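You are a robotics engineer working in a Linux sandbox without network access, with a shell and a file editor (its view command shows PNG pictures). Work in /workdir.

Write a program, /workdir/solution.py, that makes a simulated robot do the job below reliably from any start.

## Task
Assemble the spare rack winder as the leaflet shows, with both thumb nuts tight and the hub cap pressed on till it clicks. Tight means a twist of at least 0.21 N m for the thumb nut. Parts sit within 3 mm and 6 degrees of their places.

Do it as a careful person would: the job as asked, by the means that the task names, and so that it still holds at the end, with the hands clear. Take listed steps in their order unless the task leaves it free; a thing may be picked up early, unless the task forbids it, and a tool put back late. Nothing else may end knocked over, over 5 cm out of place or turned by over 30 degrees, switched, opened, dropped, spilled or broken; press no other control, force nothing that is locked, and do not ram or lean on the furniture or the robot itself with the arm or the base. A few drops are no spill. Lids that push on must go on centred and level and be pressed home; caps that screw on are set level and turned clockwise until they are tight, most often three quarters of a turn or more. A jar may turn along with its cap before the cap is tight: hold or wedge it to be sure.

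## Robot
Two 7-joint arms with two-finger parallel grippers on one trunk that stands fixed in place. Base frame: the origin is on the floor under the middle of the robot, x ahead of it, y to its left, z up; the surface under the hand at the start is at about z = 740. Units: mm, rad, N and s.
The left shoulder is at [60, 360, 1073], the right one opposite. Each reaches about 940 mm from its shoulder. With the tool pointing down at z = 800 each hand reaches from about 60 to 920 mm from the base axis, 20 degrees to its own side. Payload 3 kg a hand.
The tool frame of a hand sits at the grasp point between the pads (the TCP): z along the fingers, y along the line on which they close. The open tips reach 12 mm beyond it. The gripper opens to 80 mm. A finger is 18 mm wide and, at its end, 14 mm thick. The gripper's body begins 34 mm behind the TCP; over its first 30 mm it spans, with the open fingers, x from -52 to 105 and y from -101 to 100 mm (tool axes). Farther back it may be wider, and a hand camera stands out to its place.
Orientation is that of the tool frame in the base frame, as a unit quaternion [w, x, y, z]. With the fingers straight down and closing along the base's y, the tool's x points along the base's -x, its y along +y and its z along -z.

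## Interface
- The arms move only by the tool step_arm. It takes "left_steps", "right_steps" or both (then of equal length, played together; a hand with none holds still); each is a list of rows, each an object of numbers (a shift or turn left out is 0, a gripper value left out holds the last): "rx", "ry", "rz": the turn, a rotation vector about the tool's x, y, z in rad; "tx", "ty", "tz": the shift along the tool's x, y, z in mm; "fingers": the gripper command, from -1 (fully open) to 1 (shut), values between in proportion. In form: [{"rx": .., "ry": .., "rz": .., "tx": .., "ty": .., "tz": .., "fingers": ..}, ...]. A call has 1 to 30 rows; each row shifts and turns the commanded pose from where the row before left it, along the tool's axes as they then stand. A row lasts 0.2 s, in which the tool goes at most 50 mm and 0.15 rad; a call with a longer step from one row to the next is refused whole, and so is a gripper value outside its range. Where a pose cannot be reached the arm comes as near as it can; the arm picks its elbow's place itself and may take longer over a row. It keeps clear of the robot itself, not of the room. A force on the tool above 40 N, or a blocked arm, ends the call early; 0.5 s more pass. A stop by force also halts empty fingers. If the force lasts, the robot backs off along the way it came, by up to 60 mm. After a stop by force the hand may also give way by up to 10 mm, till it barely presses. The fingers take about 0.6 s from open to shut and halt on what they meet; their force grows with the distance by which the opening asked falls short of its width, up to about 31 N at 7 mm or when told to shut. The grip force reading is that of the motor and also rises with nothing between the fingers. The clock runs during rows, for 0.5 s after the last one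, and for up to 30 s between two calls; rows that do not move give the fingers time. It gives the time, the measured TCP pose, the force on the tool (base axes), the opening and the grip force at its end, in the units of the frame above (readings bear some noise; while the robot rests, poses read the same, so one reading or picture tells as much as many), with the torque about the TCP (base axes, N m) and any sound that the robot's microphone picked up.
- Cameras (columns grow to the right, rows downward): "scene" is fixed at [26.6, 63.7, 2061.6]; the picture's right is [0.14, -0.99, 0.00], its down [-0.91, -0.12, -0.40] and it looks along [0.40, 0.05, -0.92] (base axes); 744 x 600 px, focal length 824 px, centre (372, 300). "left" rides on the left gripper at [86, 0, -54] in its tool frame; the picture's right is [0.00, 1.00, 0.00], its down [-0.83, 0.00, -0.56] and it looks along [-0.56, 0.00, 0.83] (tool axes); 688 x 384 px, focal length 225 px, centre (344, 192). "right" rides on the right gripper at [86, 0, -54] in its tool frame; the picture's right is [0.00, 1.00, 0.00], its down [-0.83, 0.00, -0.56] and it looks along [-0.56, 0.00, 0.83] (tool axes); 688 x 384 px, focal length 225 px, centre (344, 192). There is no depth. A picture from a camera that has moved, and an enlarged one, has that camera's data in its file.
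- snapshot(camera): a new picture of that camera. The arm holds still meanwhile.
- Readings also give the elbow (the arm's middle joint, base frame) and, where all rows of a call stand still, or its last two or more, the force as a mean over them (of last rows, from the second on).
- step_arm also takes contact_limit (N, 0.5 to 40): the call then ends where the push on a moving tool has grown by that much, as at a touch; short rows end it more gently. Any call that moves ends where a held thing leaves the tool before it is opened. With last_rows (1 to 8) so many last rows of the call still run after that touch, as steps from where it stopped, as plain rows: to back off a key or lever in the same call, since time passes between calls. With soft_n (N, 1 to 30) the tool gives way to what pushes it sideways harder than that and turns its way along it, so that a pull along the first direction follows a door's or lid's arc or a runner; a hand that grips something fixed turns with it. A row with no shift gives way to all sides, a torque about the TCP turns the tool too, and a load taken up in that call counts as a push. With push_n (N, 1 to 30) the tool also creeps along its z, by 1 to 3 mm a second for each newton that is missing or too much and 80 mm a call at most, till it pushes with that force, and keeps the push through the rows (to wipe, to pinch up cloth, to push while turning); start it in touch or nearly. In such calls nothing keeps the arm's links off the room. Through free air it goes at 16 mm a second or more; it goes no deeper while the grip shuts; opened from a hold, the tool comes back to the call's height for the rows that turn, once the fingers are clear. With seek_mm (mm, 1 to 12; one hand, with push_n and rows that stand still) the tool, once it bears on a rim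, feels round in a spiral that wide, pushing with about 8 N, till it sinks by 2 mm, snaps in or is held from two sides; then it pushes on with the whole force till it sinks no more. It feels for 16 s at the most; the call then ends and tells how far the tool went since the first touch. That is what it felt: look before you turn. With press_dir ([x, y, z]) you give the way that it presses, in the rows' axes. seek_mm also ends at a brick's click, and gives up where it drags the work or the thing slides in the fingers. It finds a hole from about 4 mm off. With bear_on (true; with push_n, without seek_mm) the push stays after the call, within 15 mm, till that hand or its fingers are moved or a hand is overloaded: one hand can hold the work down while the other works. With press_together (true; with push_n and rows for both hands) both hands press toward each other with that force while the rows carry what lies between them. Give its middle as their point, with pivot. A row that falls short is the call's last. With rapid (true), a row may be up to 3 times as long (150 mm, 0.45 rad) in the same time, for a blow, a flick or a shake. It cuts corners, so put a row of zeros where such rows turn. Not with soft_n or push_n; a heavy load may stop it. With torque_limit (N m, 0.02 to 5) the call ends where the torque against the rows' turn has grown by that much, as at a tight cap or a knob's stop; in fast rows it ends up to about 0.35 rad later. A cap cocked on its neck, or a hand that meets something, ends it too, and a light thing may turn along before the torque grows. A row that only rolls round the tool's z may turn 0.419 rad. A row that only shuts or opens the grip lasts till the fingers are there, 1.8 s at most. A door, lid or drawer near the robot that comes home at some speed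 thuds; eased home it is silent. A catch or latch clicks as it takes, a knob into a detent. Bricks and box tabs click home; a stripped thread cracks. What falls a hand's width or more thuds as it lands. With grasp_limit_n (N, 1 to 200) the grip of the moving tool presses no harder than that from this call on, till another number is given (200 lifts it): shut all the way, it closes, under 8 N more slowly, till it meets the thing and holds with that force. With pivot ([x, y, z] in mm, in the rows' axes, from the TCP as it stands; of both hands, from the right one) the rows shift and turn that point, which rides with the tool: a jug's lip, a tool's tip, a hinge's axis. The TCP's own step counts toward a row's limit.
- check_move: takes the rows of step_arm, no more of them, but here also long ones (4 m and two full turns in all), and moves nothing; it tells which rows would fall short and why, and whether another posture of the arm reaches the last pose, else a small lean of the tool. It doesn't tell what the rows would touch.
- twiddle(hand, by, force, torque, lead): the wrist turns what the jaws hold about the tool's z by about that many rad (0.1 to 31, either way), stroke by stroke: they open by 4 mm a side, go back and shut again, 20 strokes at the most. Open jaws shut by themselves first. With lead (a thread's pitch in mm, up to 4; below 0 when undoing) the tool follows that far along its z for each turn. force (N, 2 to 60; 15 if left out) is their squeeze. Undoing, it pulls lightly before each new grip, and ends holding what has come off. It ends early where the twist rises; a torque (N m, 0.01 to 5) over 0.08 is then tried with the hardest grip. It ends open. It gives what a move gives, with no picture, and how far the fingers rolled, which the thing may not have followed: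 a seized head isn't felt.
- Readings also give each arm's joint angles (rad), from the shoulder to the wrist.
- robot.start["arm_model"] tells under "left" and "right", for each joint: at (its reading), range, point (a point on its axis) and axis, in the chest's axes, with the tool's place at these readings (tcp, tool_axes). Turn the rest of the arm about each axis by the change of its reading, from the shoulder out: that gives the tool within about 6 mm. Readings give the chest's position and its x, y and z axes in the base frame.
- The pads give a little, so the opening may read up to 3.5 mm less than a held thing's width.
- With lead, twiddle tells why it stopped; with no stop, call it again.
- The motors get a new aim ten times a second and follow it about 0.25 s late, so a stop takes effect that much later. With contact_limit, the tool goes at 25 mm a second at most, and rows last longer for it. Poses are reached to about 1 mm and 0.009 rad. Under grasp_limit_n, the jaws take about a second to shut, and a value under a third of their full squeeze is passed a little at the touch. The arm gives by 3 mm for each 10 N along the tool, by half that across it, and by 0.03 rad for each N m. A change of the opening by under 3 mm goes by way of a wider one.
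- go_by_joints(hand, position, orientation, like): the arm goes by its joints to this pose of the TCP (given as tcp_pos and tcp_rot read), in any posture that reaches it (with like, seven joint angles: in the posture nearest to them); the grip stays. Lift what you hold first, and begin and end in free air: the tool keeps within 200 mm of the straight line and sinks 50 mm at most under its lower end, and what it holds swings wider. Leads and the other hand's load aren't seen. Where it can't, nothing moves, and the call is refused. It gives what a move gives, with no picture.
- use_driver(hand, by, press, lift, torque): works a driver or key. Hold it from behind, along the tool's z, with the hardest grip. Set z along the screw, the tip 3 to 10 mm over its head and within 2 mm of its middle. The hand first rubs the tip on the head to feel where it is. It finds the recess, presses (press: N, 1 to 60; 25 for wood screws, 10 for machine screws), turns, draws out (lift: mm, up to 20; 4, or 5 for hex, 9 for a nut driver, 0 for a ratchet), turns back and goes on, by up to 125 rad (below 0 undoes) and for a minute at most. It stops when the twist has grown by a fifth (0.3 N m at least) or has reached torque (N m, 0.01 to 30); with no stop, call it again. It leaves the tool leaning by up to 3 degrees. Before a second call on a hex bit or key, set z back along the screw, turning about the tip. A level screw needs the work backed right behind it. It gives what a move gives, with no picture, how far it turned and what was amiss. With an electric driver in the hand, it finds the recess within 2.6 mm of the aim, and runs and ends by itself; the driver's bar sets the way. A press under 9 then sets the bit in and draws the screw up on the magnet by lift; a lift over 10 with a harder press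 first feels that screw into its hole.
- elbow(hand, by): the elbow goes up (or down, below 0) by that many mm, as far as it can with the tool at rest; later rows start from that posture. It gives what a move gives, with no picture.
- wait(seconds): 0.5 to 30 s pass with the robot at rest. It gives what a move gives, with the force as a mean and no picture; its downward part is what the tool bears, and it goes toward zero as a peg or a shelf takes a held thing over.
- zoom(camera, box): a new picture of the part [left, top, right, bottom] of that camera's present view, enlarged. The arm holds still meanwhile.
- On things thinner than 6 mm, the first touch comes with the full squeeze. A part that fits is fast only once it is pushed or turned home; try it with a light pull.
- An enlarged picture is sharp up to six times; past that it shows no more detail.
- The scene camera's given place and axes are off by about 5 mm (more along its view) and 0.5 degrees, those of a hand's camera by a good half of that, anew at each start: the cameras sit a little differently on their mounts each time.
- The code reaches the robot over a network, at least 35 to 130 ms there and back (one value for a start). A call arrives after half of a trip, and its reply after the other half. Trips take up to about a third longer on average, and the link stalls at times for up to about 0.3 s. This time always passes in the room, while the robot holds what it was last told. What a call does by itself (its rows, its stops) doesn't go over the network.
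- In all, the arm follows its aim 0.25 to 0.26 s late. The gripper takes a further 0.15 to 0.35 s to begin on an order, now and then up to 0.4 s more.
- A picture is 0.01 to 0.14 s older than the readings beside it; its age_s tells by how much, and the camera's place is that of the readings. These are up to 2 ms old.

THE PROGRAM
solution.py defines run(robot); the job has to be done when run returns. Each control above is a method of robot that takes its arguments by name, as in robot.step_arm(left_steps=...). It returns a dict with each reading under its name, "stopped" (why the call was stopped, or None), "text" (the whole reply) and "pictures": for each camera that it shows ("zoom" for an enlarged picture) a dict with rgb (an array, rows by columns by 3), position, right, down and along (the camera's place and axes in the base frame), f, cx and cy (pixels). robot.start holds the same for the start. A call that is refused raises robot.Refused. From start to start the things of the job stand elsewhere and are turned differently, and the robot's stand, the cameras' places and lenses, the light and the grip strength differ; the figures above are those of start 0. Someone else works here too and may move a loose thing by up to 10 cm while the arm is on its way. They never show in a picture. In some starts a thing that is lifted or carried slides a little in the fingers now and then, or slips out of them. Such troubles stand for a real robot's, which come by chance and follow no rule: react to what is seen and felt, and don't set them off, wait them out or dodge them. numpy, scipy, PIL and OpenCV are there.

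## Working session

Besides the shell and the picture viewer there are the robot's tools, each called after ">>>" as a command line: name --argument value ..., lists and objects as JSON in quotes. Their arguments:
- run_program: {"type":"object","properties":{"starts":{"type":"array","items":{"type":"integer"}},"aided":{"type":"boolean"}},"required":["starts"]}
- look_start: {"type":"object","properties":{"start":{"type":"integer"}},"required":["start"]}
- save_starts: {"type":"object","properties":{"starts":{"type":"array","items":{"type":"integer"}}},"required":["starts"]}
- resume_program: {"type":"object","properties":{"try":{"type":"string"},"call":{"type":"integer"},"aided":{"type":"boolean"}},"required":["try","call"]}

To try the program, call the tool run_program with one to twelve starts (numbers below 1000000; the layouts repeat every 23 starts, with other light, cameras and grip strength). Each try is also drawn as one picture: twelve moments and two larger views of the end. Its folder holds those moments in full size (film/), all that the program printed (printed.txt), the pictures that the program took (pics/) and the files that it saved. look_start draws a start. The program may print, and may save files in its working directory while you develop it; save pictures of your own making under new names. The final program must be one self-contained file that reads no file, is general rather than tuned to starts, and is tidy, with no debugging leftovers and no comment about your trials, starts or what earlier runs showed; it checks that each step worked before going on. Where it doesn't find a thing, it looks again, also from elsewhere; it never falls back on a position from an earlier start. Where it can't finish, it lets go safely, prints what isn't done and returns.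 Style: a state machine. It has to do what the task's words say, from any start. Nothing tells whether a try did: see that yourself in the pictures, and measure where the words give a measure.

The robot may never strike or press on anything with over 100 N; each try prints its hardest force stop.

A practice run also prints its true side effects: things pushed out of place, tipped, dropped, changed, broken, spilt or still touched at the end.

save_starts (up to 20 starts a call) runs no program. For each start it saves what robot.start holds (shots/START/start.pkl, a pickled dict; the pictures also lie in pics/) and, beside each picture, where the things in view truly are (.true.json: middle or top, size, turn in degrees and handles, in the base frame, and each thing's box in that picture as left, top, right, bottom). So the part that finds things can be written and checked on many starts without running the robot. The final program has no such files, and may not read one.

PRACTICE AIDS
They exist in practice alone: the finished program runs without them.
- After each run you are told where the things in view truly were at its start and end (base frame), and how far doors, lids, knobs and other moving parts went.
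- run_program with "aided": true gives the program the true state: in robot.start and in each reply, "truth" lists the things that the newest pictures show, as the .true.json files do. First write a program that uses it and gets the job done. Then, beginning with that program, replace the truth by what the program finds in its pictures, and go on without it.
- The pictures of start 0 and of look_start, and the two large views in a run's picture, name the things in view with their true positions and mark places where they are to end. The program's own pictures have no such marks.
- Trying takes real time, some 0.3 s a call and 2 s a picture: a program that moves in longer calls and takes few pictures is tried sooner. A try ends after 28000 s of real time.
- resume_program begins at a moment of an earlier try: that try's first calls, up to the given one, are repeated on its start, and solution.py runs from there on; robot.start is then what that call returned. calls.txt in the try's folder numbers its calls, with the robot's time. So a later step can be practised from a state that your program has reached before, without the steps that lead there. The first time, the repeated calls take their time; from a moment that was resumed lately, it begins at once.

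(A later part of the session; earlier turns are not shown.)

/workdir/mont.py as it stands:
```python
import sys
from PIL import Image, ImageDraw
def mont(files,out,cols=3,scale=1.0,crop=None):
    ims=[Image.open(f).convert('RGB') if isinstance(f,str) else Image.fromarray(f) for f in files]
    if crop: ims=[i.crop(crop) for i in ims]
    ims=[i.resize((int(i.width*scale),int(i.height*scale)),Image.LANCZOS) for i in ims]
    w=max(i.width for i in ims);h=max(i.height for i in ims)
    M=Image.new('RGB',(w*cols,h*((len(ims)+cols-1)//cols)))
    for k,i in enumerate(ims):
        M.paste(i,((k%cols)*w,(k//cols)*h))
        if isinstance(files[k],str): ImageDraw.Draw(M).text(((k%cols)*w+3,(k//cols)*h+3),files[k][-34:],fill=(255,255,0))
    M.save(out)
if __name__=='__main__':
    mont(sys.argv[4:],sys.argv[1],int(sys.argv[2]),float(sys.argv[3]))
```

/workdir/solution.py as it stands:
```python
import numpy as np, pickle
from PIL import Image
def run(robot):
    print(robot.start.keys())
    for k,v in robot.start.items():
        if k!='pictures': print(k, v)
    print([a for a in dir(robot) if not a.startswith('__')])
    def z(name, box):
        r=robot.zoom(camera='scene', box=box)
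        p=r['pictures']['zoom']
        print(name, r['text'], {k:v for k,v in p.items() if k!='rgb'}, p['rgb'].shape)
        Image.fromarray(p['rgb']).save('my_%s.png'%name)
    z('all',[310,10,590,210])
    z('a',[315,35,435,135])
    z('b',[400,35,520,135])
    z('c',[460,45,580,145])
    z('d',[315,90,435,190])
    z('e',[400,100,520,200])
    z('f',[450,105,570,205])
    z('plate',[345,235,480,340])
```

View /workdir/v/a.png

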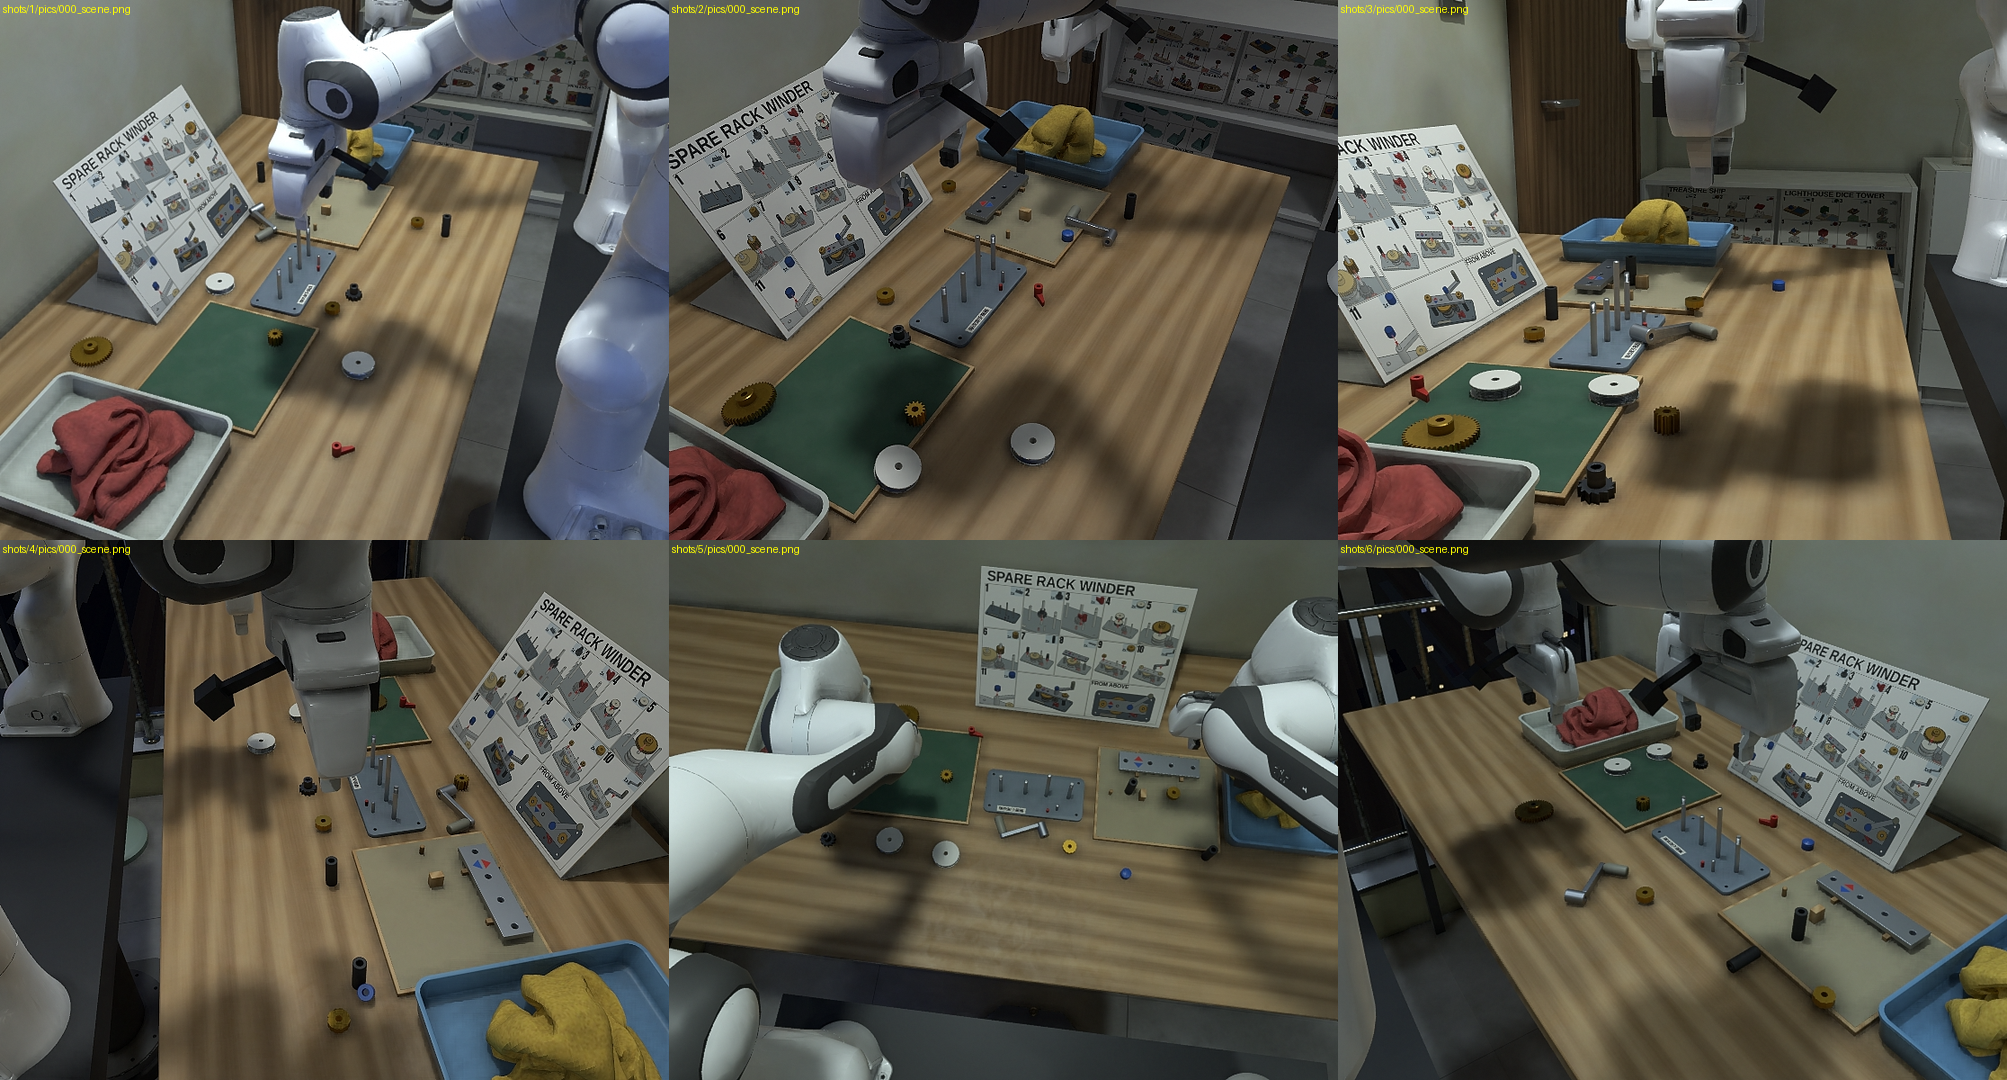

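View /workdir/v/b.png

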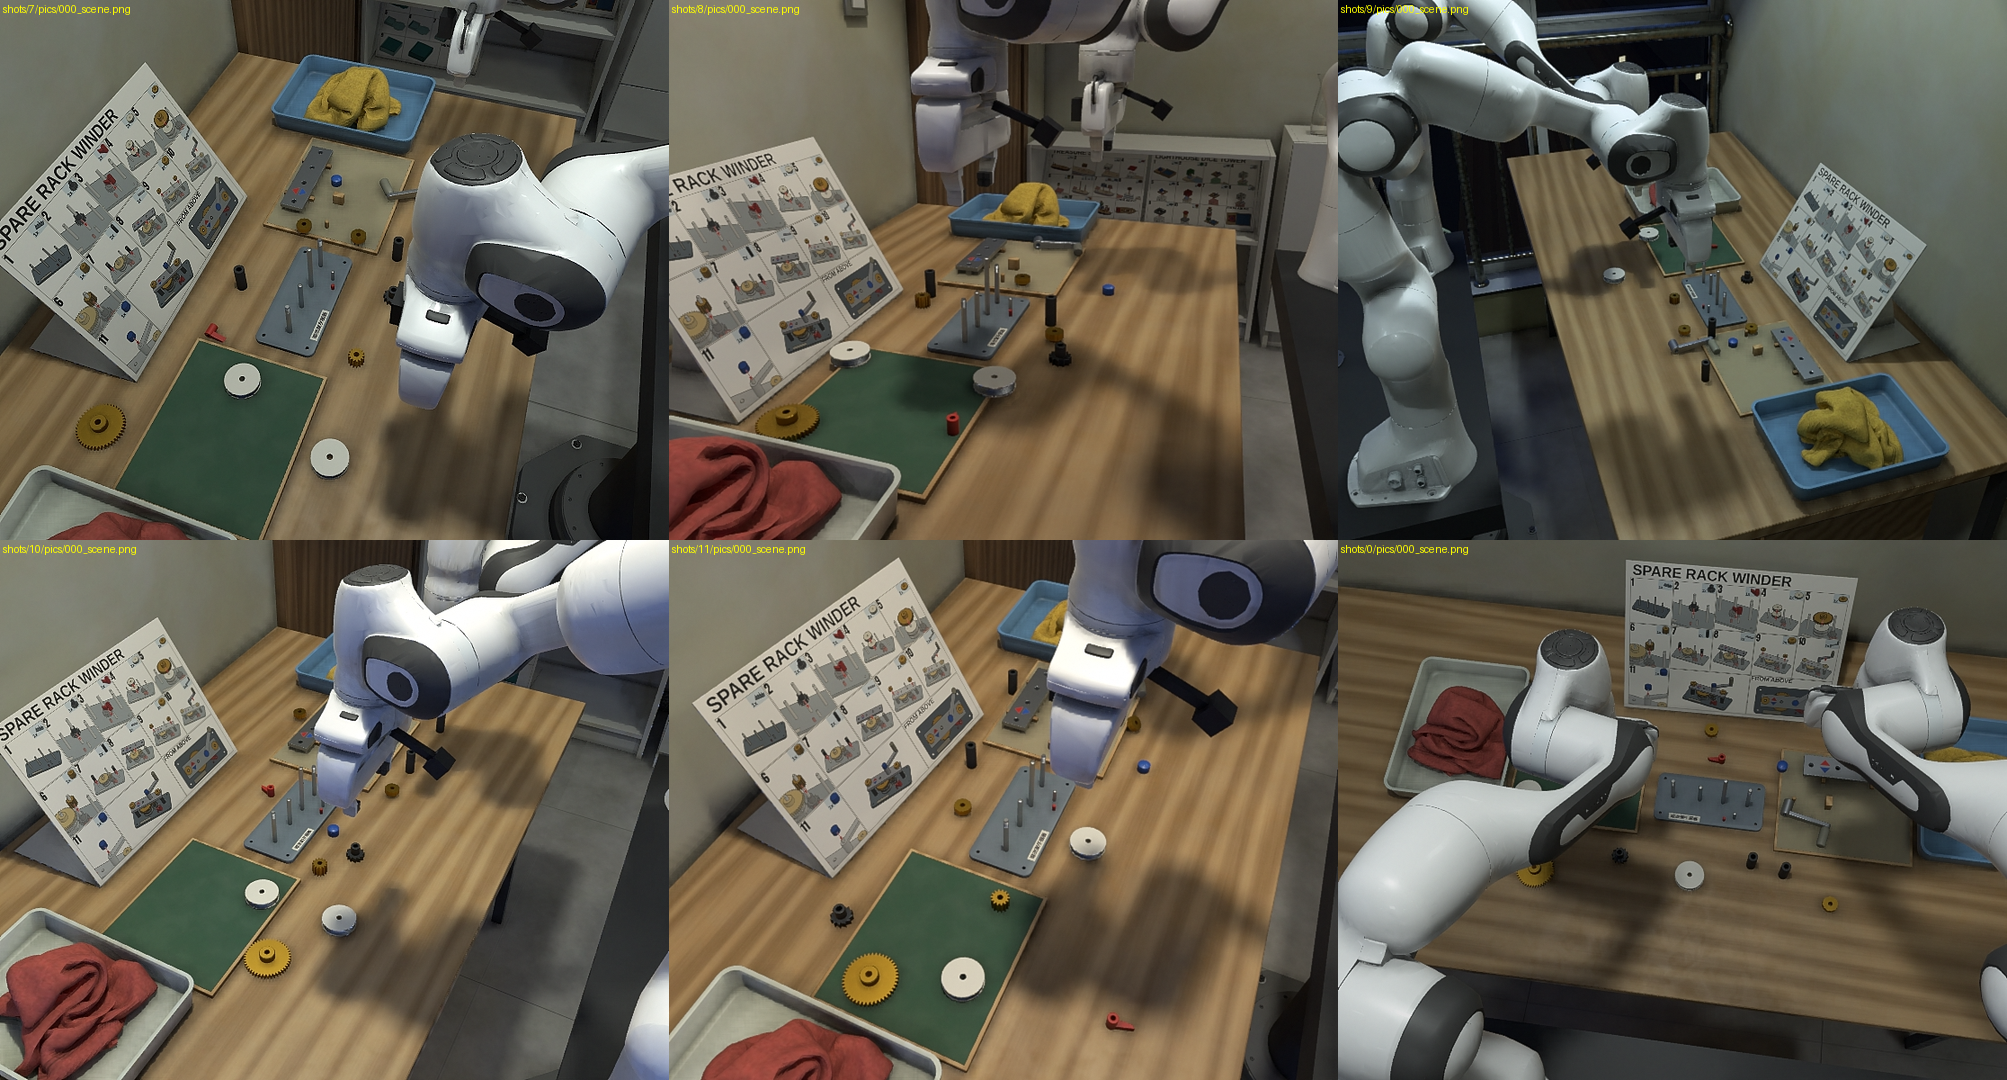

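>>> save_starts --starts '[12,13,14,15,16,17,18,19,20,21,22,23,27,29,46,50,52]'

```text
shots/12: start.pkl, pics/000_scene.true.json, pics/000_right.true.json, pics/000_left.true.json
shots/13: start.pkl, pics/000_scene.true.json, pics/000_right.true.json, pics/000_left.true.json
shots/14: start.pkl, pics/000_scene.true.json, pics/000_right.true.json, pics/000_left.true.json
shots/15: start.pkl, pics/000_scene.true.json, pics/000_right.true.json, pics/000_left.true.json
shots/16: start.pkl, pics/000_scene.true.json, pics/000_right.true.json, pics/000_left.true.json
shots/17: start.pkl, pics/000_scene.true.json, pics/000_right.true.json, pics/000_left.true.json
shots/18: start.pkl, pics/000_scene.true.json, pics/000_right.true.json, pics/000_left.true.json
shots/19: start.pkl, pics/000_scene.true.json, pics/000_right.true.json, pics/000_left.true.json
shots/20: start.pkl, pics/000_scene.true.json, pics/000_right.true.json, pics/000_left.true.json
shots/21: start.pkl, pics/000_scene.true.json, pics/000_right.true.json, pics/000_left.true.json
shots/22: start.pkl, pics/000_scene.true.json, pics/000_right.true.json, pics/000_left.true.json
shots/23: start.pkl, pics/000_scene.true.json, pics/000_right.true.json, pics/000_left.true.json
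shots/27: start.pkl, pics/000_scene.true.json, pics/000_right.true.json, pics/000_left.true.json
shots/29: start.pkl, pics/000_scene.true.json, pics/000_right.true.json, pics/000_left.true.json
shots/46: start.pkl, pics/000_scene.true.json, pics/000_right.true.json, pics/000_left.true.json
shots/50: start.pkl, pics/000_scene.true.json, pics/000_right.true.json, pics/000_left.true.json
shots/52: start.pkl, pics/000_scene.true.json, pics/000_right.true.json, pics/000_left.true.json
```

```bash
cd /workdir; cat > tr.py <<'E'
import json,pickle,sys
def truth(s):
    d={}
    for c in ('scene','left','right'):
        for t in json.load(open(f'/workdir/shots/{s}/pics/000_{c}.true.json'))['things']:
            d[(t['name'],tuple(t.get('centre',t.get('top',()))))]=t
    return [d[k] for k in sorted(d)]
E
python3 - <<'E'
from tr import *
for s in list(range(24))+[27,29,46,50,52]:
    st=pickle.load(open(f'shots/{s}/start.pkl','rb'))
    T=truth(s)
    print('---',s,len(T),st['left_tcp_pos'],st['right_tcp_pos'],st['chest position'],st['pictures']['scene']['position'],st['pictures']['scene']['f'],st['pictures']['left']['f'])
    o=[]
    for t in T:
        if 'size' not in t: o.append(str(t)); continue
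        n=t['name'].replace('spacer ','').replace('parts board','').replace('winder wall ','').replace(' handle','').replace('wire ','').replace('thumb ','').replace('hub ','').replace(' wheel','').replace(' gear','').replace('cover plate','cover')
        o.append('%s(%d,%d,%d'%(n,*t['centre'])+(' y%d'%t['yaw'] if n in('crank','plate','cover','pawl') else '')+(' TILT%d'%t['tilt'] if t['tilt'] else '')+')')
    print(' '.join(o))
E
```

```text
--- 0 16 [529.2, 255.5, 1047.6] [635.5, -158.9, 1025.9] [0.1, 0.1, 1073.0] [  26.6   63.7 2061.6] 824.2 224.9
beige (643,-190,755) cover(713,-190,761 y-90) crank(590,-113,758 y-101 TILT90) green (643,330,744) cap(707,-63,757) large(438,378,749) pawl(710,68,750 y-88) ratchet(485,225,753) small(667,339,759) sleeve(489,-82,764) sleeve(500,-20,764) nut(440,-170,747) nut(773,84,747) plate(618,70,792 y-90) drum(462,91,747) drum(583,420,756)
--- 1 16 [508.6, 184.6, 1027.6] [539.5, -284.9, 1044.2] [-0.1, 0.1, 1073.0] [ 160.5 1061.  1607.1] 824.2 224.9
beige (643,-240,755) cover(713,-240,761 y-90) crank(756,-120,755 y148 TILT100) green (632,274,744) cap(579,-344,757) large(865,330,749) pawl(391,385,750 y36) ratchet(494,33,753) small(577,207,759) sleeve(380,-226,764) sleeve(835,-303,764) nut(444,-241,747) nut(516,89,747) plate(618,20,792 y-90) drum(426,211,747) drum(743,90,747)
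--- 2 16 [546.0, 159.8, 1077.9] [582.2, -313.6, 1028.3] [0.1, -0.0, 1073.1] [ 203.8  616.4 1395.3] 706.6 224.9
beige (643,-290,755) cover(713,-290,761 y-90) crank(522,-291,754 y5 TILT92) green (643,230,744) cap(545,-237,757) large(756,298,758 TILT16) pawl(520,-77,750 y-46) ratchet(652,111,762) small(552,214,759) sleeve(479,-368,764) sleeve(723,-402,773) nut(731,40,747) nut(823,-288,747) drum(406,176,747) drum(527,287,754 TILT17) {'name': 'yellow t-shirt', 'centre': [706.0, -534.0, 776.0], 'corners': [[608.0, -581.0, 755.0], [763.0, -632.0, 751.0], [786.0, -444.0, 747.0], [654.0, -457.0, 747.0]], 'top_z': 847.0, 'box': [145, 122, 276, 225]}
--- 3 16 [450.6, 328.8, 997.5] [615.1, -115.9, 1082.8] [0.1, -0.1, 1073.1] [ 335.1  998.3 1072.9] 820.4 224.9
beige (643,-140,755) cover(713,-140,761 y-90) crank(537,105,753 y-119 TILT90) green (650,373,744) cap(425,-177,748) large(687,431,758) pawl(755,353,759 y-36) ratchet(519,478,753) small(489,351,750) sleeve(662,-125,773) sleeve(732,47,764) nut(535,-18,756) nut(721,137,747) plate(618,120,792 y-90) drum(557,305,756) drum(686,320,756)
--- 4 16 [406.1, 60.0, 1054.3] [454.7, -338.9, 1081.2] [0.1, -0.1, 1073.0] [ 376.3 -808.2 1413.7] 662.6 224.9
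beige (643,-290,755) cover(713,-290,761 y-90) crank(719,-100,749 y-73 TILT90) green (643,230,744) cap(495,-410,750 TILT146) large(668,255,758) pawl(741,226,759 y151) ratchet(492,7,753) small(761,-37,750) sleeve(490,-391,764) sleeve(490,-213,764) nut(453,-441,747) nut(501,-92,747) plate(618,-30,792 y-90) drum(426,159,747) drum(521,248,753 TILT14)
--- 5 16 [545.4, 362.2, 990.9] [596.9, -214.5, 1053.9] [0.1, -0.0, 1072.9] [ 144.1   81.8 1787.1] 591.0 224.9
beige (643,-190,755) cover(713,-190,761 y-90) crank(541,90,750 y113 TILT90) green (643,330,744) cap(466,-129,748) large(774,383,755 TILT10) pawl(746,213,759 y77) ratchet(466,483,753) {'name': 'red t-shirt', 'centre': [690.0, 574.0, 776.0], 'corners': [[610.0, 484.0, 747.0], [742.0, 497.0, 747.0], [788.0, 622.0, 755.0], [633.0, 673.0, 751.0]], 'top_z': 847.0} small(632,260,759) sleeve(523,-291,764) sleeve(648,-129,773) nut(508,-12,747) nut(650,-221,756) drum(463,236,747) drum(478,355,747)
--- 6 16 [483.6, 317.0, 983.2] [543.9, -36.6, 1056.1] [0.1, 0.1, 1072.9] [ 124.7 -535.4 1358. ] 694.3 224.9
beige (693,-140,755) cover(763,-140,761 y-90) crank(471,148,750 y40 TILT90) green (693,380,744) cap(817,37,748) large(483,406,749) pawl(810,128,750 y-57) ratchet(846,375,753) small(649,292,759) sleeve(553,-104,748 TILT90) sleeve(641,-116,773) nut(516,82,747) nut(584,-217,756) plate(668,120,792 y-90) drum(687,446,756) drum(795,453,756)
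--- 7 16 [483.6, 245.9, 982.9] [563.8, -302.7, 993.9] [0.0, 0.2, 1073.1] [ 463.8  642.2 1591.5] 699.7 224.9
beige (743,-190,755) cover(813,-190,761 y-90) crank(619,-225,754 y36 TILT90) green (743,330,744) cap(759,-204,757) large(918,382,749) pawl(828,182,745 y-3 TILT90) ratchet(581,21,753) small(602,155,750) sleeve(599,-68,764) sleeve(831,79,764) nut(674,-78,756) nut(775,-71,756) drum(587,320,747) drum(750,252,756) {'name': 'yellow t-shirt', 'centre': [806.0, -434.0, 776.0], 'corners': [[708.0, -481.0, 755.0], [863.0, -532.0, 751.0], [886.0, -344.0, 747.0], [754.0, -357.0, 747.0]], 'top_z': 847.0, 'box': [221, 200, 328, 291]}
--- 8 16 [573.8, 160.2, 999.2] [481.1, -205.7, 983.6] [0.1, -0.1, 1073.1] [ 297.6  841.9 1170.3] 699.3 224.9
beige (643,-240,755) cover(713,-240,761 y-90) crank(585,-332,758 y-165 TILT90) green (643,280,744) cap(452,-164,748) large(734,349,758) pawl(551,293,759 y108) ratchet(475,94,753) small(739,-20,750) sleeve(517,-16,764) sleeve(743,-61,764) nut(499,34,747) nut(601,-140,756) plate(618,20,792 y-90) drum(536,196,756) drum(749,189,756)
--- 9 16 [578.0, 179.7, 979.3] [538.6, -327.0, 1086.0] [0.1, -0.1, 1073.0] [  193.4 -1392.   1770.4] 824.2 224.9
beige (743,-290,755) cover(813,-290,761 y-90) crank(612,-199,754 y1 TILT90) green (743,230,744) cap(698,-212,757) large(793,308,758) pawl(792,190,759 y159) ratchet(829,29,753) small(628,-6,750) sleeve(606,-291,764) sleeve(664,-168,773) nut(613,-129,747) nut(755,-179,756) plate(718,-30,792 y-90) drum(513,139,747) drum(648,297,756)
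--- 10 16 [495.6, 201.4, 1036.1] [540.6, -201.4, 981.3] [0.1, 0.1, 1072.9] [ 190.6  884.2 1636.5] 824.2 224.9
beige (743,-240,755) cover(813,-240,761 y-90) crank(736,-235,758 y177 TILT90) green (743,280,744) cap(641,20,748) large(599,314,749) pawl(805,-24,750 y165) ratchet(580,55,753) small(617,114,750) sleeve(588,-368,764) sleeve(590,-210,764) nut(593,-129,747) nut(876,-277,747) plate(718,20,792 y-90) drum(536,201,747) drum(668,216,756)
--- 11 16 [481.6, 266.8, 1076.5] [568.0, -114.8, 1082.9] [0.0, -0.1, 1073.0] [ 377.1  726.8 1497.7] 700.6 224.9
beige (643,-140,755) cover(713,-140,761 y-90) crank(582,-250,758 y-157 TILT90) green (640,376,744) cap(478,-61,748) large(690,454,758) pawl(384,380,750 y9) ratchet(779,388,753) small(586,285,759) sleeve(747,45,764) sleeve(762,-165,764) nut(524,-155,751 TILT46) nut(714,143,747) plate(618,120,792 y-90) drum(511,132,747) drum(582,408,756)
--- 12 16 [590.4, 336.0, 1052.6] [532.3, -103.8, 1025.6] [-0.1, -0.0, 1072.9] [ 285.7 -891.8 1537.1] 824.2 224.9
beige (743,-140,755) cover(813,-140,761 y-90) crank(738,-79,784 y-90) green (747,373,744) cap(558,-156,748) large(883,456,755 TILT9) pawl(834,53,750 y-39) ratchet(834,177,753) small(843,382,759) sleeve(588,118,764) sleeve(604,-140,748 TILT90) nut(621,-68,749 TILT12) nut(829,-21,756) plate(718,120,792 y-90) drum(586,344,747) drum(786,322,756)
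--- 13 16 [592.7, 326.0, 1075.1] [650.3, -185.6, 1007.0] [-0.0, -0.1, 1073.0] [  47.2 -969.2 1162.9] 824.2 224.9
beige (693,-140,755) blue wash tub(748,-388,762) cover(763,-140,761 y-90) crank(578,-164,755 y163 TILT90) cap(496,-235,748) large(553,346,754 TILT9) pawl(516,279,750 y175) ratchet(787,165,753) small(858,371,750) sleeve(782,-253,773) sleeve(855,-187,764) nut(515,186,747) nut(769,64,747) drum(490,435,747) drum(763,433,756) {'name': 'yellow t-shirt', 'centre': [756.0, -384.0, 776.0], 'corners': [[658.0, -431.0, 755.0], [813.0, -482.0, 751.0], [836.0, -294.0, 747.0], [704.0, -307.0, 747.0]], 'top_z': 847.0, 'box': [144, 114, 285, 226]}
--- 14 16 [490.4, 310.3, 997.0] [599.1, -106.2, 986.3] [0.0, 0.0, 1073.1] [ 506.6  -51.5 1797.3] 664.2 224.9
beige (743,-190,755) cover(813,-190,761 y-90) crank(608,53,750 y-58 TILT90) green (743,330,744) cap(822,-12,748) large(848,374,758) pawl(835,73,750 y167) ratchet(686,343,762) small(575,144,750) sleeve(665,-162,773) sleeve(675,-200,773) nut(582,-79,747) nut(726,-236,756) plate(718,70,792 y-90) drum(545,274,747) drum(563,382,747)
--- 15 16 [623.7, 271.4, 1042.1] [554.3, -122.9, 989.0] [0.1, -0.1, 1073.0] [  87.2 1125.1 1371.5] 824.2 224.9
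beige (643,-140,755) cover(713,-140,761 y-90) crank(646,17,753 y-166 TILT90) green (643,380,744) cap(586,-57,757) large(698,293,758) pawl(718,362,759 y34) ratchet(475,252,753) small(521,65,750) sleeve(762,-244,764) sleeve(762,-168,764) nut(449,-172,747) nut(541,-31,756) plate(618,120,792 y-90) drum(614,301,756) drum(727,194,747)
--- 16 16 [615.1, 256.2, 1029.6] [584.3, -175.2, 1043.8] [0.1, -0.1, 1073.0] [ 276.7 -691.9 1373.7] 744.9 224.9
beige (643,-240,755) cover(713,-240,761 y-90) crank(700,148,754 y159 TILT90) green (643,280,744) cap(535,-281,757) large(776,329,755 TILT9) pawl(769,205,750 y103) ratchet(750,9,753) small(687,343,759) sleeve(482,-215,764) sleeve(703,-54,764) nut(460,-130,747) nut(504,-34,747) plate(618,20,792 y-90) drum(521,280,753 TILT14) drum(619,360,756)
--- 17 16 [473.3, 264.8, 984.6] [661.3, -228.0, 1029.0] [-0.2, 0.0, 1073.1] [ 322.7 -825.8 1087.7] 705.2 224.9
beige (743,-240,755) cover(813,-240,761 y-90) crank(807,77,750 y-85 TILT90) green (743,280,744) cap(577,-60,748) large(656,245,758) pawl(535,288,750 y148) ratchet(599,55,753) small(769,217,759) sleeve(455,-219,764) sleeve(660,-126,773) nut(570,-344,747) nut(905,-292,747) plate(718,20,792 y-90) drum(586,133,747) drum(635,340,756)
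--- 18 16 [601.0, 339.7, 996.1] [502.6, -216.2, 1002.6] [-0.1, 0.1, 1072.9] [ 293.7 -836.1 1170.5] 715.5 224.9
beige (643,-240,755) cover(713,-240,761 y-90) crank(721,-37,750 y-71 TILT90) green (643,280,744) cap(796,-283,748) large(683,314,758) pawl(444,268,750 y-167) ratchet(852,339,753) {'name': 'red t-shirt', 'centre': [690.0, 524.0, 776.0], 'corners': [[610.0, 434.0, 747.0], [742.0, 447.0, 747.0], [788.0, 571.0, 755.0], [634.0, 623.0, 751.0]], 'top_z': 847.0} small(677,206,759) sleeve(496,-26,764) sleeve(560,-206,773) nut(422,-173,747) nut(718,68,747) drum(461,149,747) drum(590,329,756)
--- 19 16 [546.9, 259.4, 1036.7] [520.9, -169.8, 1036.0] [0.0, 0.0, 1073.0] [ 331.4  790.8 1541.4] 644.9 224.9
beige (643,-190,755) cover(713,-190,761 y-90) crank(632,-153,784 y-32) green (643,330,744) cap(523,-169,750 TILT88) large(567,246,758) pawl(491,286,750 y158) ratchet(462,147,753) small(714,124,750) sleeve(439,-88,764) sleeve(507,-358,764) nut(474,73,747) nut(531,-43,747) plate(618,70,792 y-90) drum(406,465,747) drum(702,280,756)
--- 20 16 [639.1, 222.1, 988.1] [609.4, -249.9, 1029.0] [0.0, -0.1, 1072.9] [ 143.9  -52.8 1755.9] 627.3 224.9
beige (643,-290,755) cover(713,-290,761 y-90) crank(504,12,749 y131 TILT90) green (643,230,744) cap(573,-315,757) large(445,250,749) pawl(700,282,759 y-138) ratchet(818,231,753) {'name': 'red t-shirt', 'centre': [690.0, 474.0, 776.0], 'corners': [[610.0, 384.0, 747.0], [742.0, 397.0, 747.0], [788.0, 521.0, 755.0], [634.0, 573.0, 751.0]], 'top_z': 847.0} small(746,133,759) sleeve(414,-192,764) sleeve(466,-210,764) nut(523,-387,749 TILT14) nut(792,-331,747) drum(536,154,756) drum(640,138,756)
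--- 21 16 [472.2, 223.5, 1071.3] [651.5, -229.0, 1028.7] [0.0, 0.0, 1073.2] [ 232.7  -39.1 1735.5] 697.7 224.9
beige (743,-240,755) cover(813,-240,761 y-90) crank(852,-68,754 y125 TILT90) cap(763,-179,757) large(750,192,758) pawl(824,50,750 y114) ratchet(839,226,762) small(772,296,759) sleeve(583,-162,764) sleeve(649,-263,773) nut(619,-307,753 TILT90) nut(672,-218,756) plate(718,20,792 y-90) drum(502,200,747) drum(519,299,747) {'name': 'yellow t-shirt', 'centre': [806.0, -484.0, 776.0], 'corners': [[708.0, -531.0, 755.0], [863.0, -582.0, 751.0], [886.0, -394.0, 747.0], [754.0, -407.0, 747.0]], 'top_z': 847.0, 'box': [138, 144, 263, 239]}
--- 22 16 [663.5, 212.8, 1041.4] [494.5, -245.1, 981.6] [-0.1, 0.0, 1072.9] [ 184.9  821.4 1149.3] 751.4 224.9
beige (643,-190,755) cover(713,-190,761 y-90) crank(584,-289,758 y12 TILT90) green (643,330,744) cap(537,-201,757) large(596,384,758) pawl(776,304,745 y111 TILT90) ratchet(477,67,753) small(521,307,754 TILT30) sleeve(450,-179,764) sleeve(480,14,764) nut(728,110,747) nut(736,42,747) plate(618,70,792 y-90) drum(480,153,747) drum(673,249,756)
--- 23 16 [491.7, 321.2, 1079.3] [534.9, -138.4, 997.3] [-0.0, 0.1, 1073.0] [ 287.4  789.7 1418.9] 747.0 224.9
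beige (643,-190,755) cover(713,-190,761 y-90) crank(590,-113,758 y-101 TILT90) green (643,330,744) cap(707,-63,757) large(438,378,749) pawl(710,68,750 y-88) ratchet(485,225,753) small(667,339,759) sleeve(489,-82,764) sleeve(500,-20,764) nut(440,-170,747) nut(773,84,747) plate(618,70,792 y-90) drum(462,91,747) drum(583,420,756)
--- 27 16 [610.6, 166.2, 997.7] [554.5, -367.0, 984.8] [0.1, -0.1, 1073.0] [ 416.4 -856.2 1346.9] 712.9 224.9
beige (643,-290,755) cover(713,-290,761 y-90) crank(719,-100,749 y-73 TILT90) green (643,230,744) cap(495,-410,750 TILT146) large(668,255,758) pawl(741,226,759 y151) ratchet(492,7,753) small(761,-37,750) sleeve(490,-391,764) sleeve(490,-213,764) nut(453,-441,747) nut(501,-92,747) drum(426,159,747) drum(521,248,753 TILT14) {'name': 'yellow t-shirt', 'centre': [706.0, -534.0, 776.0], 'corners': [[608.0, -581.0, 755.0], [763.0, -632.0, 751.0], [786.0, -444.0, 747.0], [654.0, -457.0, 747.0]], 'top_z': 847.0, 'box': [174, 152, 304, 259]}
--- 29 16 [429.4, 324.6, 1065.4] [625.8, -42.3, 1062.7] [0.0, 0.0, 1073.1] [ 403.   860.1 1427.2] 664.7 224.9
beige (693,-140,755) cover(763,-140,761 y-90) crank(471,148,750 y40 TILT90) green (693,380,744) cap(817,37,748) large(483,406,749) pawl(810,128,750 y-57) ratchet(846,375,753) small(649,292,759) sleeve(553,-104,748 TILT90) sleeve(641,-116,773) nut(516,82,747) nut(584,-217,756) plate(668,120,792 y-90) drum(687,446,756) drum(795,453,756)
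--- 46 16 [445.1, 289.5, 1072.0] [576.3, -209.0, 1060.7] [-0.2, 0.1, 1072.9] [ 112.6 -583.8 1346.9] 706.1 224.9
beige (643,-190,755) cover(713,-190,761 y-90) crank(590,-113,758 y-101 TILT90) green (643,330,744) cap(707,-63,757) large(438,378,749) pawl(710,68,750 y-88) ratchet(485,225,753) small(667,339,759) sleeve(489,-82,764) sleeve(500,-20,764) nut(440,-170,747) nut(773,84,747) drum(462,91,747) drum(583,420,756) {'name': 'yellow t-shirt', 'centre': [706.0, -434.0, 776.0], 'corners': [[608.0, -481.0, 755.0], [763.0, -532.0, 751.0], [786.0, -344.0, 747.0], [654.0, -357.0, 747.0]], 'top_z': 847.0, 'box': [160, 122, 278, 219]}
--- 50 16 [583.7, 124.6, 998.1] [489.2, -398.4, 1000.6] [-0.0, -0.0, 1072.9] [ 313.7 -916.3 1145.6] 758.0 224.9
beige (643,-290,755) cover(713,-290,761 y-90) crank(719,-100,749 y-73 TILT90) green (643,230,744) cap(495,-410,750 TILT146) large(668,255,758) pawl(741,226,759 y151) ratchet(492,7,753) small(761,-37,750) sleeve(490,-391,764) sleeve(490,-213,764) nut(453,-441,747) nut(501,-92,747) plate(618,-30,792 y-90) drum(426,159,747) drum(521,248,753 TILT14)
--- 52 16 [415.1, 304.9, 1067.3] [628.7, -155.0, 1057.0] [0.0, 0.2, 1073.2] [  74.3 1067.4 1598.9] 824.2 224.9
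beige (693,-140,755) blue wash tub(748,-388,762) cover(763,-140,761 y-90) crank(471,148,750 y40 TILT90) cap(817,37,748) large(483,406,749) pawl(810,128,750 y-57) ratchet(846,375,753) small(649,292,759) sleeve(553,-104,748 TILT90) sleeve(641,-116,773) nut(516,82,747) nut(584,-217,756) drum(687,446,756) drum(795,453,756) {'name': 'yellow t-shirt', 'centre': [756.0, -384.0, 776.0], 'corners': [[658.0, -431.0, 755.0], [813.0, -482.0, 751.0], [836.0, -294.0, 747.0], [704.0, -307.0, 747.0]], 'top_z': 847.0, 'box': [161, 122, 278, 219]}
```

```bash
cd /workdir; cat > lib0.py <<'E'
import numpy as np, pickle, time, cv2
from scipy.spatial.transform import Rotation as Rot
from PIL import Image
def q2R(q): return Rot.from_quat([q[1],q[2],q[3],q[0]]).as_matrix()
def R2q(R):
    q=Rot.from_matrix(R).as_quat(); return [float(q[3]),float(q[0]),float(q[1]),float(q[2])]
DOWN=np.diag([-1.,1,-1])
def Rz(a): return Rot.from_rotvec([0,0,a]).as_matrix()
def Ry(a): return Rot.from_rotvec([0,a,0]).as_matrix()
def Rx(a): return Rot.from_rotvec([a,0,0]).as_matrix()
def down(yaw=0,pitch=0): return Rz(np.radians(yaw))@DOWN@Ry(np.radians(pitch))
np.set_printoptions(precision=2,suppress=True,linewidth=200)
class Bot:
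    def __init__(s,robot):
        s.r=robot; s.last=robot.start; s.log=[]
    def pose(s,h): return np.array(s.last[h+'_tcp_pos'],float),q2R(s.last[h+'_tcp_rot'])
    def call(s,name,**k):
        t=time.time(); r=getattr(s.r,name)(**k); s.dt=time.time()-t
        if 'left_tcp_pos' in r: s.last=r
        return r
    def rows(s,p0,R0,p1,R1,v=45,w=0.14,fingers=None):
        rv=Rot.from_matrix(R0.T@R1).as_rotvec()
        n=int(max(1,np.ceil(np.linalg.norm(p1-p0)/v),np.ceil(np.linalg.norm(rv)/w)))
        out=[];R=R0;dR=Rot.from_rotvec(rv/n).as_matrix()
        for i in range(n):
            t=R.T@(p1-p0)/n
            row=dict(zip(('tx','ty','tz','rx','ry','rz'),map(float,[*t,*(rv/n)])))
            if fingers is not None: row['fingers']=float(fingers)
            out.append(row);R=R@dR
        return out
    def move(s,h,p,R=None,v=45,w=0.14,fingers=None,hold=0,verbose=True,**k):
        p0,R0=s.pose(h); p=np.array(p,float); R=R0 if R is None else R
        rows=s.rows(p0,R0,p,R,v,w,fingers)+[{'tx':0.0}]*hold
        for i in range(0,len(rows),30):
            r=s.call('step_arm',**{h+'_steps':rows[i:i+30]},**k)
            if r['stopped']: break
        p1,R1=s.pose(h)
        if verbose: print('move',h,p,'err',p1-p,Rot.from_matrix(R1@R.T).as_rotvec()*57.3,'F',r[h+'_force'],'T',r[h+'_wrist_torque'],'op',r[h+'_opening'],r[h+'_grip_force'],r['stopped'],'t',r['clock'],'dt %.1f'%s.dt)
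        return r
    def grip(s,h,f,**k):
        r=s.call('step_arm',**{h+'_steps':[{'fingers':float(f)}]},**k)
        print('grip',h,f,r[h+'_opening'],r[h+'_grip_force'],r[h+'_force'],r['stopped']); return r
    def keep(s,name,pic,extra=None):
        Image.fromarray(pic['rgb']).save('my_%s.png'%name)
        d=dict(pic); d['state']={k:v for k,v in s.last.items() if k not in('pictures','text','arm_model')}; d['extra']=extra
        pickle.dump(d,open('my_%s.pkl'%name,'wb'))
    def snap(s,cam,name):
        r=s.call('snapshot',camera=cam); p=r['pictures'][cam]; s.keep(name,p,r.get('truth')); return p
    def cam(s,h):
        p,R=s.pose(h)
        return dict(position=p+R@[86,0,-54],right=R@[0,1,0],down=R@[-0.826,0,-0.5635],along=R@[-0.5635,0,0.826],f=224.9,cx=344,cy=192)
    def zoom(s,h,P,rad,name):
        c=s.cam(h) if h!='scene' else s.r.start['pictures']['scene']
        d=np.array(P)-c['position']; z=d@c['along']; u=c['cx']+c['f']*(d@c['right'])/z; v=c['cy']+c['f']*(d@c['down'])/z
        w=c['f']*rad/z
        W,H=2*c['cx'],2*c['cy']
        box=[int(max(0,u-w)),int(max(0,v-w)),int(min(W,u+w)),int(min(H,v+w))]
        r=s.call('zoom',camera=h,box=box); p=r['pictures']['zoom']; s.keep(name,p,r.get('truth')); return p
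    def find(s,name): return [t for t in s.r.start['truth'] if t['name']==name]
E
cat > e1.py <<'E'
def run(robot):
    b=Bot(robot)
    r=b.move('right',[500,-450,1050],down())
    print(r['text']); print(r.keys(), r['pictures'].keys())
    r=b.move('left',[500,450,1050],down())
    for n,box in dict(top=[450,135,560,205],top2=[475,150,550,200],fin=[375,135,450,200],s3=[410,45,470,105],s8=[410,95,470,150]).items():
        r=b.call('zoom',camera='scene',box=box); b.keep(n,r['pictures']['zoom'])
    print(r.keys())
    b.snap('scene','scene')
    P=np.array([618,70,790.])
    for i,(p,R) in enumerate([([600,70,900],down()),([600,70,900],down()),([600,70,900],down()),([660,70,900],down(0,30)),([618,100,900],down(-60)),([618,40,900],down(60)),([560,70,870],down())]):
        b.move('left',p,R); 
        if i in(1,2): continue
        b.snap('left','p%d'%i); print(b.dt); b.zoom('left',P,90,'pz%d'%i); print(b.dt)
    b.move('left',[740,70,900],down(0,-20))
    b.snap('left','leaf'); 
    b.move('left',[560,70,950],down())
    for f in (0,0.5,0.8,1,-0.5,-1):
        b.grip('left',f); b.snap('left','g%.1f'%f)
E
cat lib0.py e1.py > solution.py
```

```text
(no output)
```

>>> run_program --starts '[0]'

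```text
start 0: the program ran to its end; ended at 38 s after 40 calls; force stops 0; side effects: none; picture: runs/004_start0/film.png
truly, at the start (base frame, mm): wire drum middle [583.0, 420.0, 756.0], turned -90.0 degrees; wire drum middle [462.0, 91.0, 747.0], turned -70.0 degrees; large gear middle [438.0, 378.0, 749.0], turned 172.0 degrees; ratchet wheel middle [485.0, 225.0, 753.0], turned -115.0 degrees; small gear middle [667.0, 339.0, 759.0], turned 50.0 degrees; pawl middle [710.0, 68.0, 750.0], turned -88.0 degrees; spacer sleeve middle [500.0, -20.0, 764.0], turned 40.0 degrees; spacer sleeve middle [489.0, -82.0, 764.0], turned -28.0 degrees; cover plate middle [713.0, -190.0, 761.0], turned -90.0 degrees; crank handle middle [590.0, -113.0, 758.0], turned -101.0 degrees; thumb nut middle [773.0, 84.0, 747.0], turned 169.0 degrees; thumb nut middle [440.0, -170.0, 747.0], turned -66.0 degrees; hub cap middle [707.0, -63.0, 757.0], turned 68.0 degrees; beige parts board middle [643.0, -190.0, 755.0], turned -90.0 degrees; green parts board middle [643.0, 330.0, 744.0], turned -90.0 degrees; winder wall plate middle [618.0, 70.0, 792.0], turned -90.0 degrees
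truly, at the end (base frame, mm): wire drum middle [583.0, 420.0, 756.0], turned -90.0 degrees; wire drum middle [462.0, 91.0, 747.0], turned -70.0 degrees; large gear middle [438.0, 378.0, 749.0], turned 172.0 degrees; ratchet wheel middle [485.0, 225.0, 753.0], turned -115.0 degrees; small gear middle [667.0, 339.0, 759.0], turned 50.0 degrees; pawl middle [710.0, 68.0, 750.0], turned -88.0 degrees; spacer sleeve middle [500.0, -20.0, 764.0], turned 40.0 degrees; spacer sleeve middle [489.0, -82.0, 764.0], turned -28.0 degrees; cover plate middle [713.0, -190.0, 761.0], turned -90.0 degrees; crank handle middle [590.0, -113.0, 758.0], turned -101.0 degrees; thumb nut middle [773.0, 84.0, 747.0], turned 169.0 degrees; thumb nut middle [440.0, -170.0, 747.0], turned -66.0 degrees; hub cap middle [707.0, -63.0, 757.0], turned 68.0 degrees; winder wall plate middle [618.0, 70.0, 792.0], turned -90.0 degrees; green parts board middle [643.0, 330.0, 744.0], turned -90.0 degrees; beige parts board middle [643.0, -190.0, 755.0], turned -90.0 degrees
s z of: [2.269, -4.189]
chest position: [0.2, 0.3, 1073.0]
chest axes: [[1.0, -0.0001, -0.0001], [0.0001, 1.0, -0.0002], [0.0001, 0.0002, 1.0]]
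dict_keys(['stopped', 'text', 'clock', 'left_tcp_pos', 'left_tcp_rot', 'left_force', 'left_wrist_torque', 'left_opening', 'left_grip_force', 'left_joint angles', 'left_elbow', 'right_tcp_pos', 'right_tcp_rot', 'right_force', 'right_wrist_torque', 'right_opening', 'right_grip_force', 'right_joint angles', 'right_elbow', "right joints allow a turn about the tool's z of", 'chest position', 'chest axes', 'pictures']) dict_keys([])
move left [ 500.  450. 1050.] err [-2.  -0.9 -0.2] [-0.23 -0.11  0.  ] F [-0.1, 0.1, 0.9] T [0.0, 0.0, 0.0] op 80.1 0.1 None t 3.9 dt 1.7
dict_keys(['stopped', 'text', '10.91 times; it has an f, cx and cy of its own', 'pictures'])
move left [600.  70. 900.] err [ 3.7  0.4 -3.9] [0.23 0.11 0.11] F [0.5, 0.1, 0.5] T [-0.04, 0.01, 0.0] op 80.1 0.0 None t 9.5 dt 3.1
1.5269527435302734
1.4639453887939453
move left [600.  70. 900.] err [-1.1  0.8  1.3] [0. 0. 0.] F [0.5, 0.6, -0.4] T [0.03, -0.04, 0.03] op 80.1 0.1 None t 11.0 dt 1.0
move left [600.  70. 900.] err [0.  0.7 0.2] [0. 0. 0.] F [0.4, -1.2, 0.2] T [-0.02, 0.04, -0.02] op 80.1 0.0 None t 11.8 dt 0.9
move left [660.  70. 900.] err [-0.3 -1.2  0.5] [-0.06 -0.09 -0.22] F [-0.3, -0.3, -0.7] T [0.01, -0.05, -0.01] op 80.1 0.0 None t 13.2 dt 2.1
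1.3568744659423828
1.754343032836914
move left [618. 100. 900.] err [-0.8 -0.3  0.2] [ 0.06  0.1  -0.  ] F [0.2, -0.5, -0.7] T [-0.03, -0.01, 0.01] op 80.1 0.1 None t 16.4 dt 2.9
1.5011413097381592
1.553816795349121
move left [618.  40. 900.] err [-0.1  0.2  0.6] [0.04 0.16 0.1 ] F [0.7, 0.3, 0.5] T [-0.01, 0.06, 0.03] op 80.1 0.0 None t 21.0 dt 3.3
1.5979337692260742
1.0320332050323486
move left [560.  70. 870.] err [ 0.5 -0.9 -0.4] [-0.23  0.    0.  ] F [-0.6, -0.5, -0.1] T [-0.01, -0.01, -0.01] op 80.1 0.1 None t 23.9 dt 2.1
1.5901679992675781
1.2107579708099365
move left [740.  70. 900.] err [0.1 1.3 2. ] [ 0.54 -0.04  0.21] F [-0.9, -0.3, 0.3] T [0.02, -0.01, 0.01] op 80.1 0.0 None t 26.3 dt 1.5
move left [560.  70. 950.] err [-2.7  0.2 -2.3] [-0.34 -0.46  0.11] F [-0.2, -0.4, 0.1] T [0.03, -0.02, 0.01] op 80.1 0.1 None t 28.2 dt 1.6
grip left 0 40.3 0.1 [0.5, 0.5, -0.2] None
grip left 0.5 20.0 0.0 [0.2, -0.6, -0.1] None
grip left 0.8 8.2 0.1 [0.4, 0.7, 0.1] None
grip left 1 0.0 24.6 [-0.1, 0.0, -1.0] None
grip left -0.5 59.7 0.0 [-0.5, -0.7, -0.6] None
grip left -1 79.5 0.0 [0.0, -0.1, 0.2] None
```

```bash
cd /workdir; cat runs/002*/printed.txt; ls runs/002*/ runs/002*/pics
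```

```text
cat: 'runs/002*/printed.txt': No such file or directory
ls: cannot access 'runs/002*/': No such file or directory
ls: cannot access 'runs/002*/pics': No such file or directory
```

```bash
cd /workdir; R=runs/004_start0; head -24 $R/printed.txt; ls $R $R/pics | head -80; python3 mont.py v/a.png 2 1 $R/my_{top,top2,fin,s3}.png; python3 mont.py v/b.png 3 1 $R/my_{p0,pz0,p3,pz3,p4,pz4,p6,pz6,leaf,g0.0,g0.8,g1.0}.png
```

```text
move right [ 500. -450. 1050.] err [1.4 1.7 1.3] [ 0.11 -0.11  0.11] F [0.6, -0.2, 0.4] T [-0.04, 0.02, 0.0] op 80.0 0.0 None t 2.3 dt 2.4
clock: 2.3
left_tcp_pos: [529.3, 255.5, 1047.4]
left_tcp_rot: [0.0, 0.0, 1.0, 0.0]
left_force: [-0.4, 0.0, -0.3]
left_wrist_torque: [0.0, 0.01, 0.02]
left_opening: 80.1
left_grip_force: 0.0
left_joint angles: [0.119, -0.173, 0.099, 2.33, 0.021, 0.984, 0.204]
left_elbow: [84.9, 350.3, 1401.2]
right_tcp_pos: [501.4, -448.3, 1051.3]
right_tcp_rot: [0.001, -0.001, 1.0, 0.001]
right_force: [0.6, -0.2, 0.4]
right_wrist_torque: [-0.04, 0.02, 0.0]
right_opening: 80.0
right_grip_force: 0.0
right_joint angles: [0.002, -0.274, -0.192, 2.421, -0.059, 0.991, -0.154]
right_elbow: [54.9, -376.7, 1399.5]
right joints allow a turn about the tool's z of: [2.269, -4.189]
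chest position: [0.2, 0.3, 1073.0]
chest axes: [[1.0, -0.0001, -0.0001], [0.0001, 1.0, -0.0002], [0.0001, 0.0002, 1.0]]
dict_keys(['stopped', 'text', 'clock', 'left_tcp_pos', 'left_tcp_rot', 'left_force', 'left_wrist_torque', 'left_opening', 'left_grip_force', 'left_joint angles', 'left_elbow', 'right_tcp_pos', 'right_tcp_rot', 'right_force', 'right_wrist_torque', 'right_opening', 'right_grip_force', 'right_joint angles', 'right_elbow', "right joints allow a turn about the tool's z of", 'chest position', 'chest axes', 'pictures']) dict_keys([])
move left [ 500.  450. 1050.] err [-2.  -0.9 -0.2] [-0.23 -0.11  0.  ] F [-0.1, 0.1, 0.9] T [0.0, 0.0, 0.0] op 80.1 0.1 None t 3.9 dt 1.7
dict_keys(['stopped', 'text', '10.91 times; it has an f, cx and cy of its own', 'pictures'])
runs/004_start0:
calls.txt
film
film.png
my_fin.pkl
my_fin.png
my_g-0.5.pkl
my_g-0.5.png
my_g-1.0.pkl
my_g-1.0.png
my_g0.0.pkl
my_g0.0.png
my_g0.5.pkl
my_g0.5.png
my_g0.8.pkl
my_g0.8.png
my_g1.0.pkl
my_g1.0.png
my_leaf.pkl
my_leaf.png
my_p0.pkl
my_p0.png
my_p3.pkl
my_p3.png
my_p4.pkl
my_p4.png
my_p5.pkl
my_p5.png
my_p6.pkl
my_p6.png
my_pz0.pkl
my_pz0.png
my_pz3.pkl
my_pz3.png
my_pz4.pkl
my_pz4.png
my_pz5.pkl
my_pz5.png
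my_pz6.pkl
my_pz6.png
my_s3.pkl
my_s3.png
my_s8.pkl
my_s8.png
my_scene.pkl
my_scene.png
my_top.pkl
my_top.png
my_top2.pkl
my_top2.png
pics
printed.txt
solution.py

runs/004_start0/pics:
000_left.json
000_left.png
000_right.json
000_right.png
000_scene.json
000_scene.png
003_zoom.json
003_zoom.png
004_zoom.json
004_zoom.png
005_zoom.json
005_zoom.png
006_zoom.json
006_zoom.png
008_zoom.json
008_zoom.png
009_scene.json
009_scene.png
011_left.json
011_left.png
012_zoom.json
012_zoom.png
017_left.json
017_left.png
018_zoom.json
```

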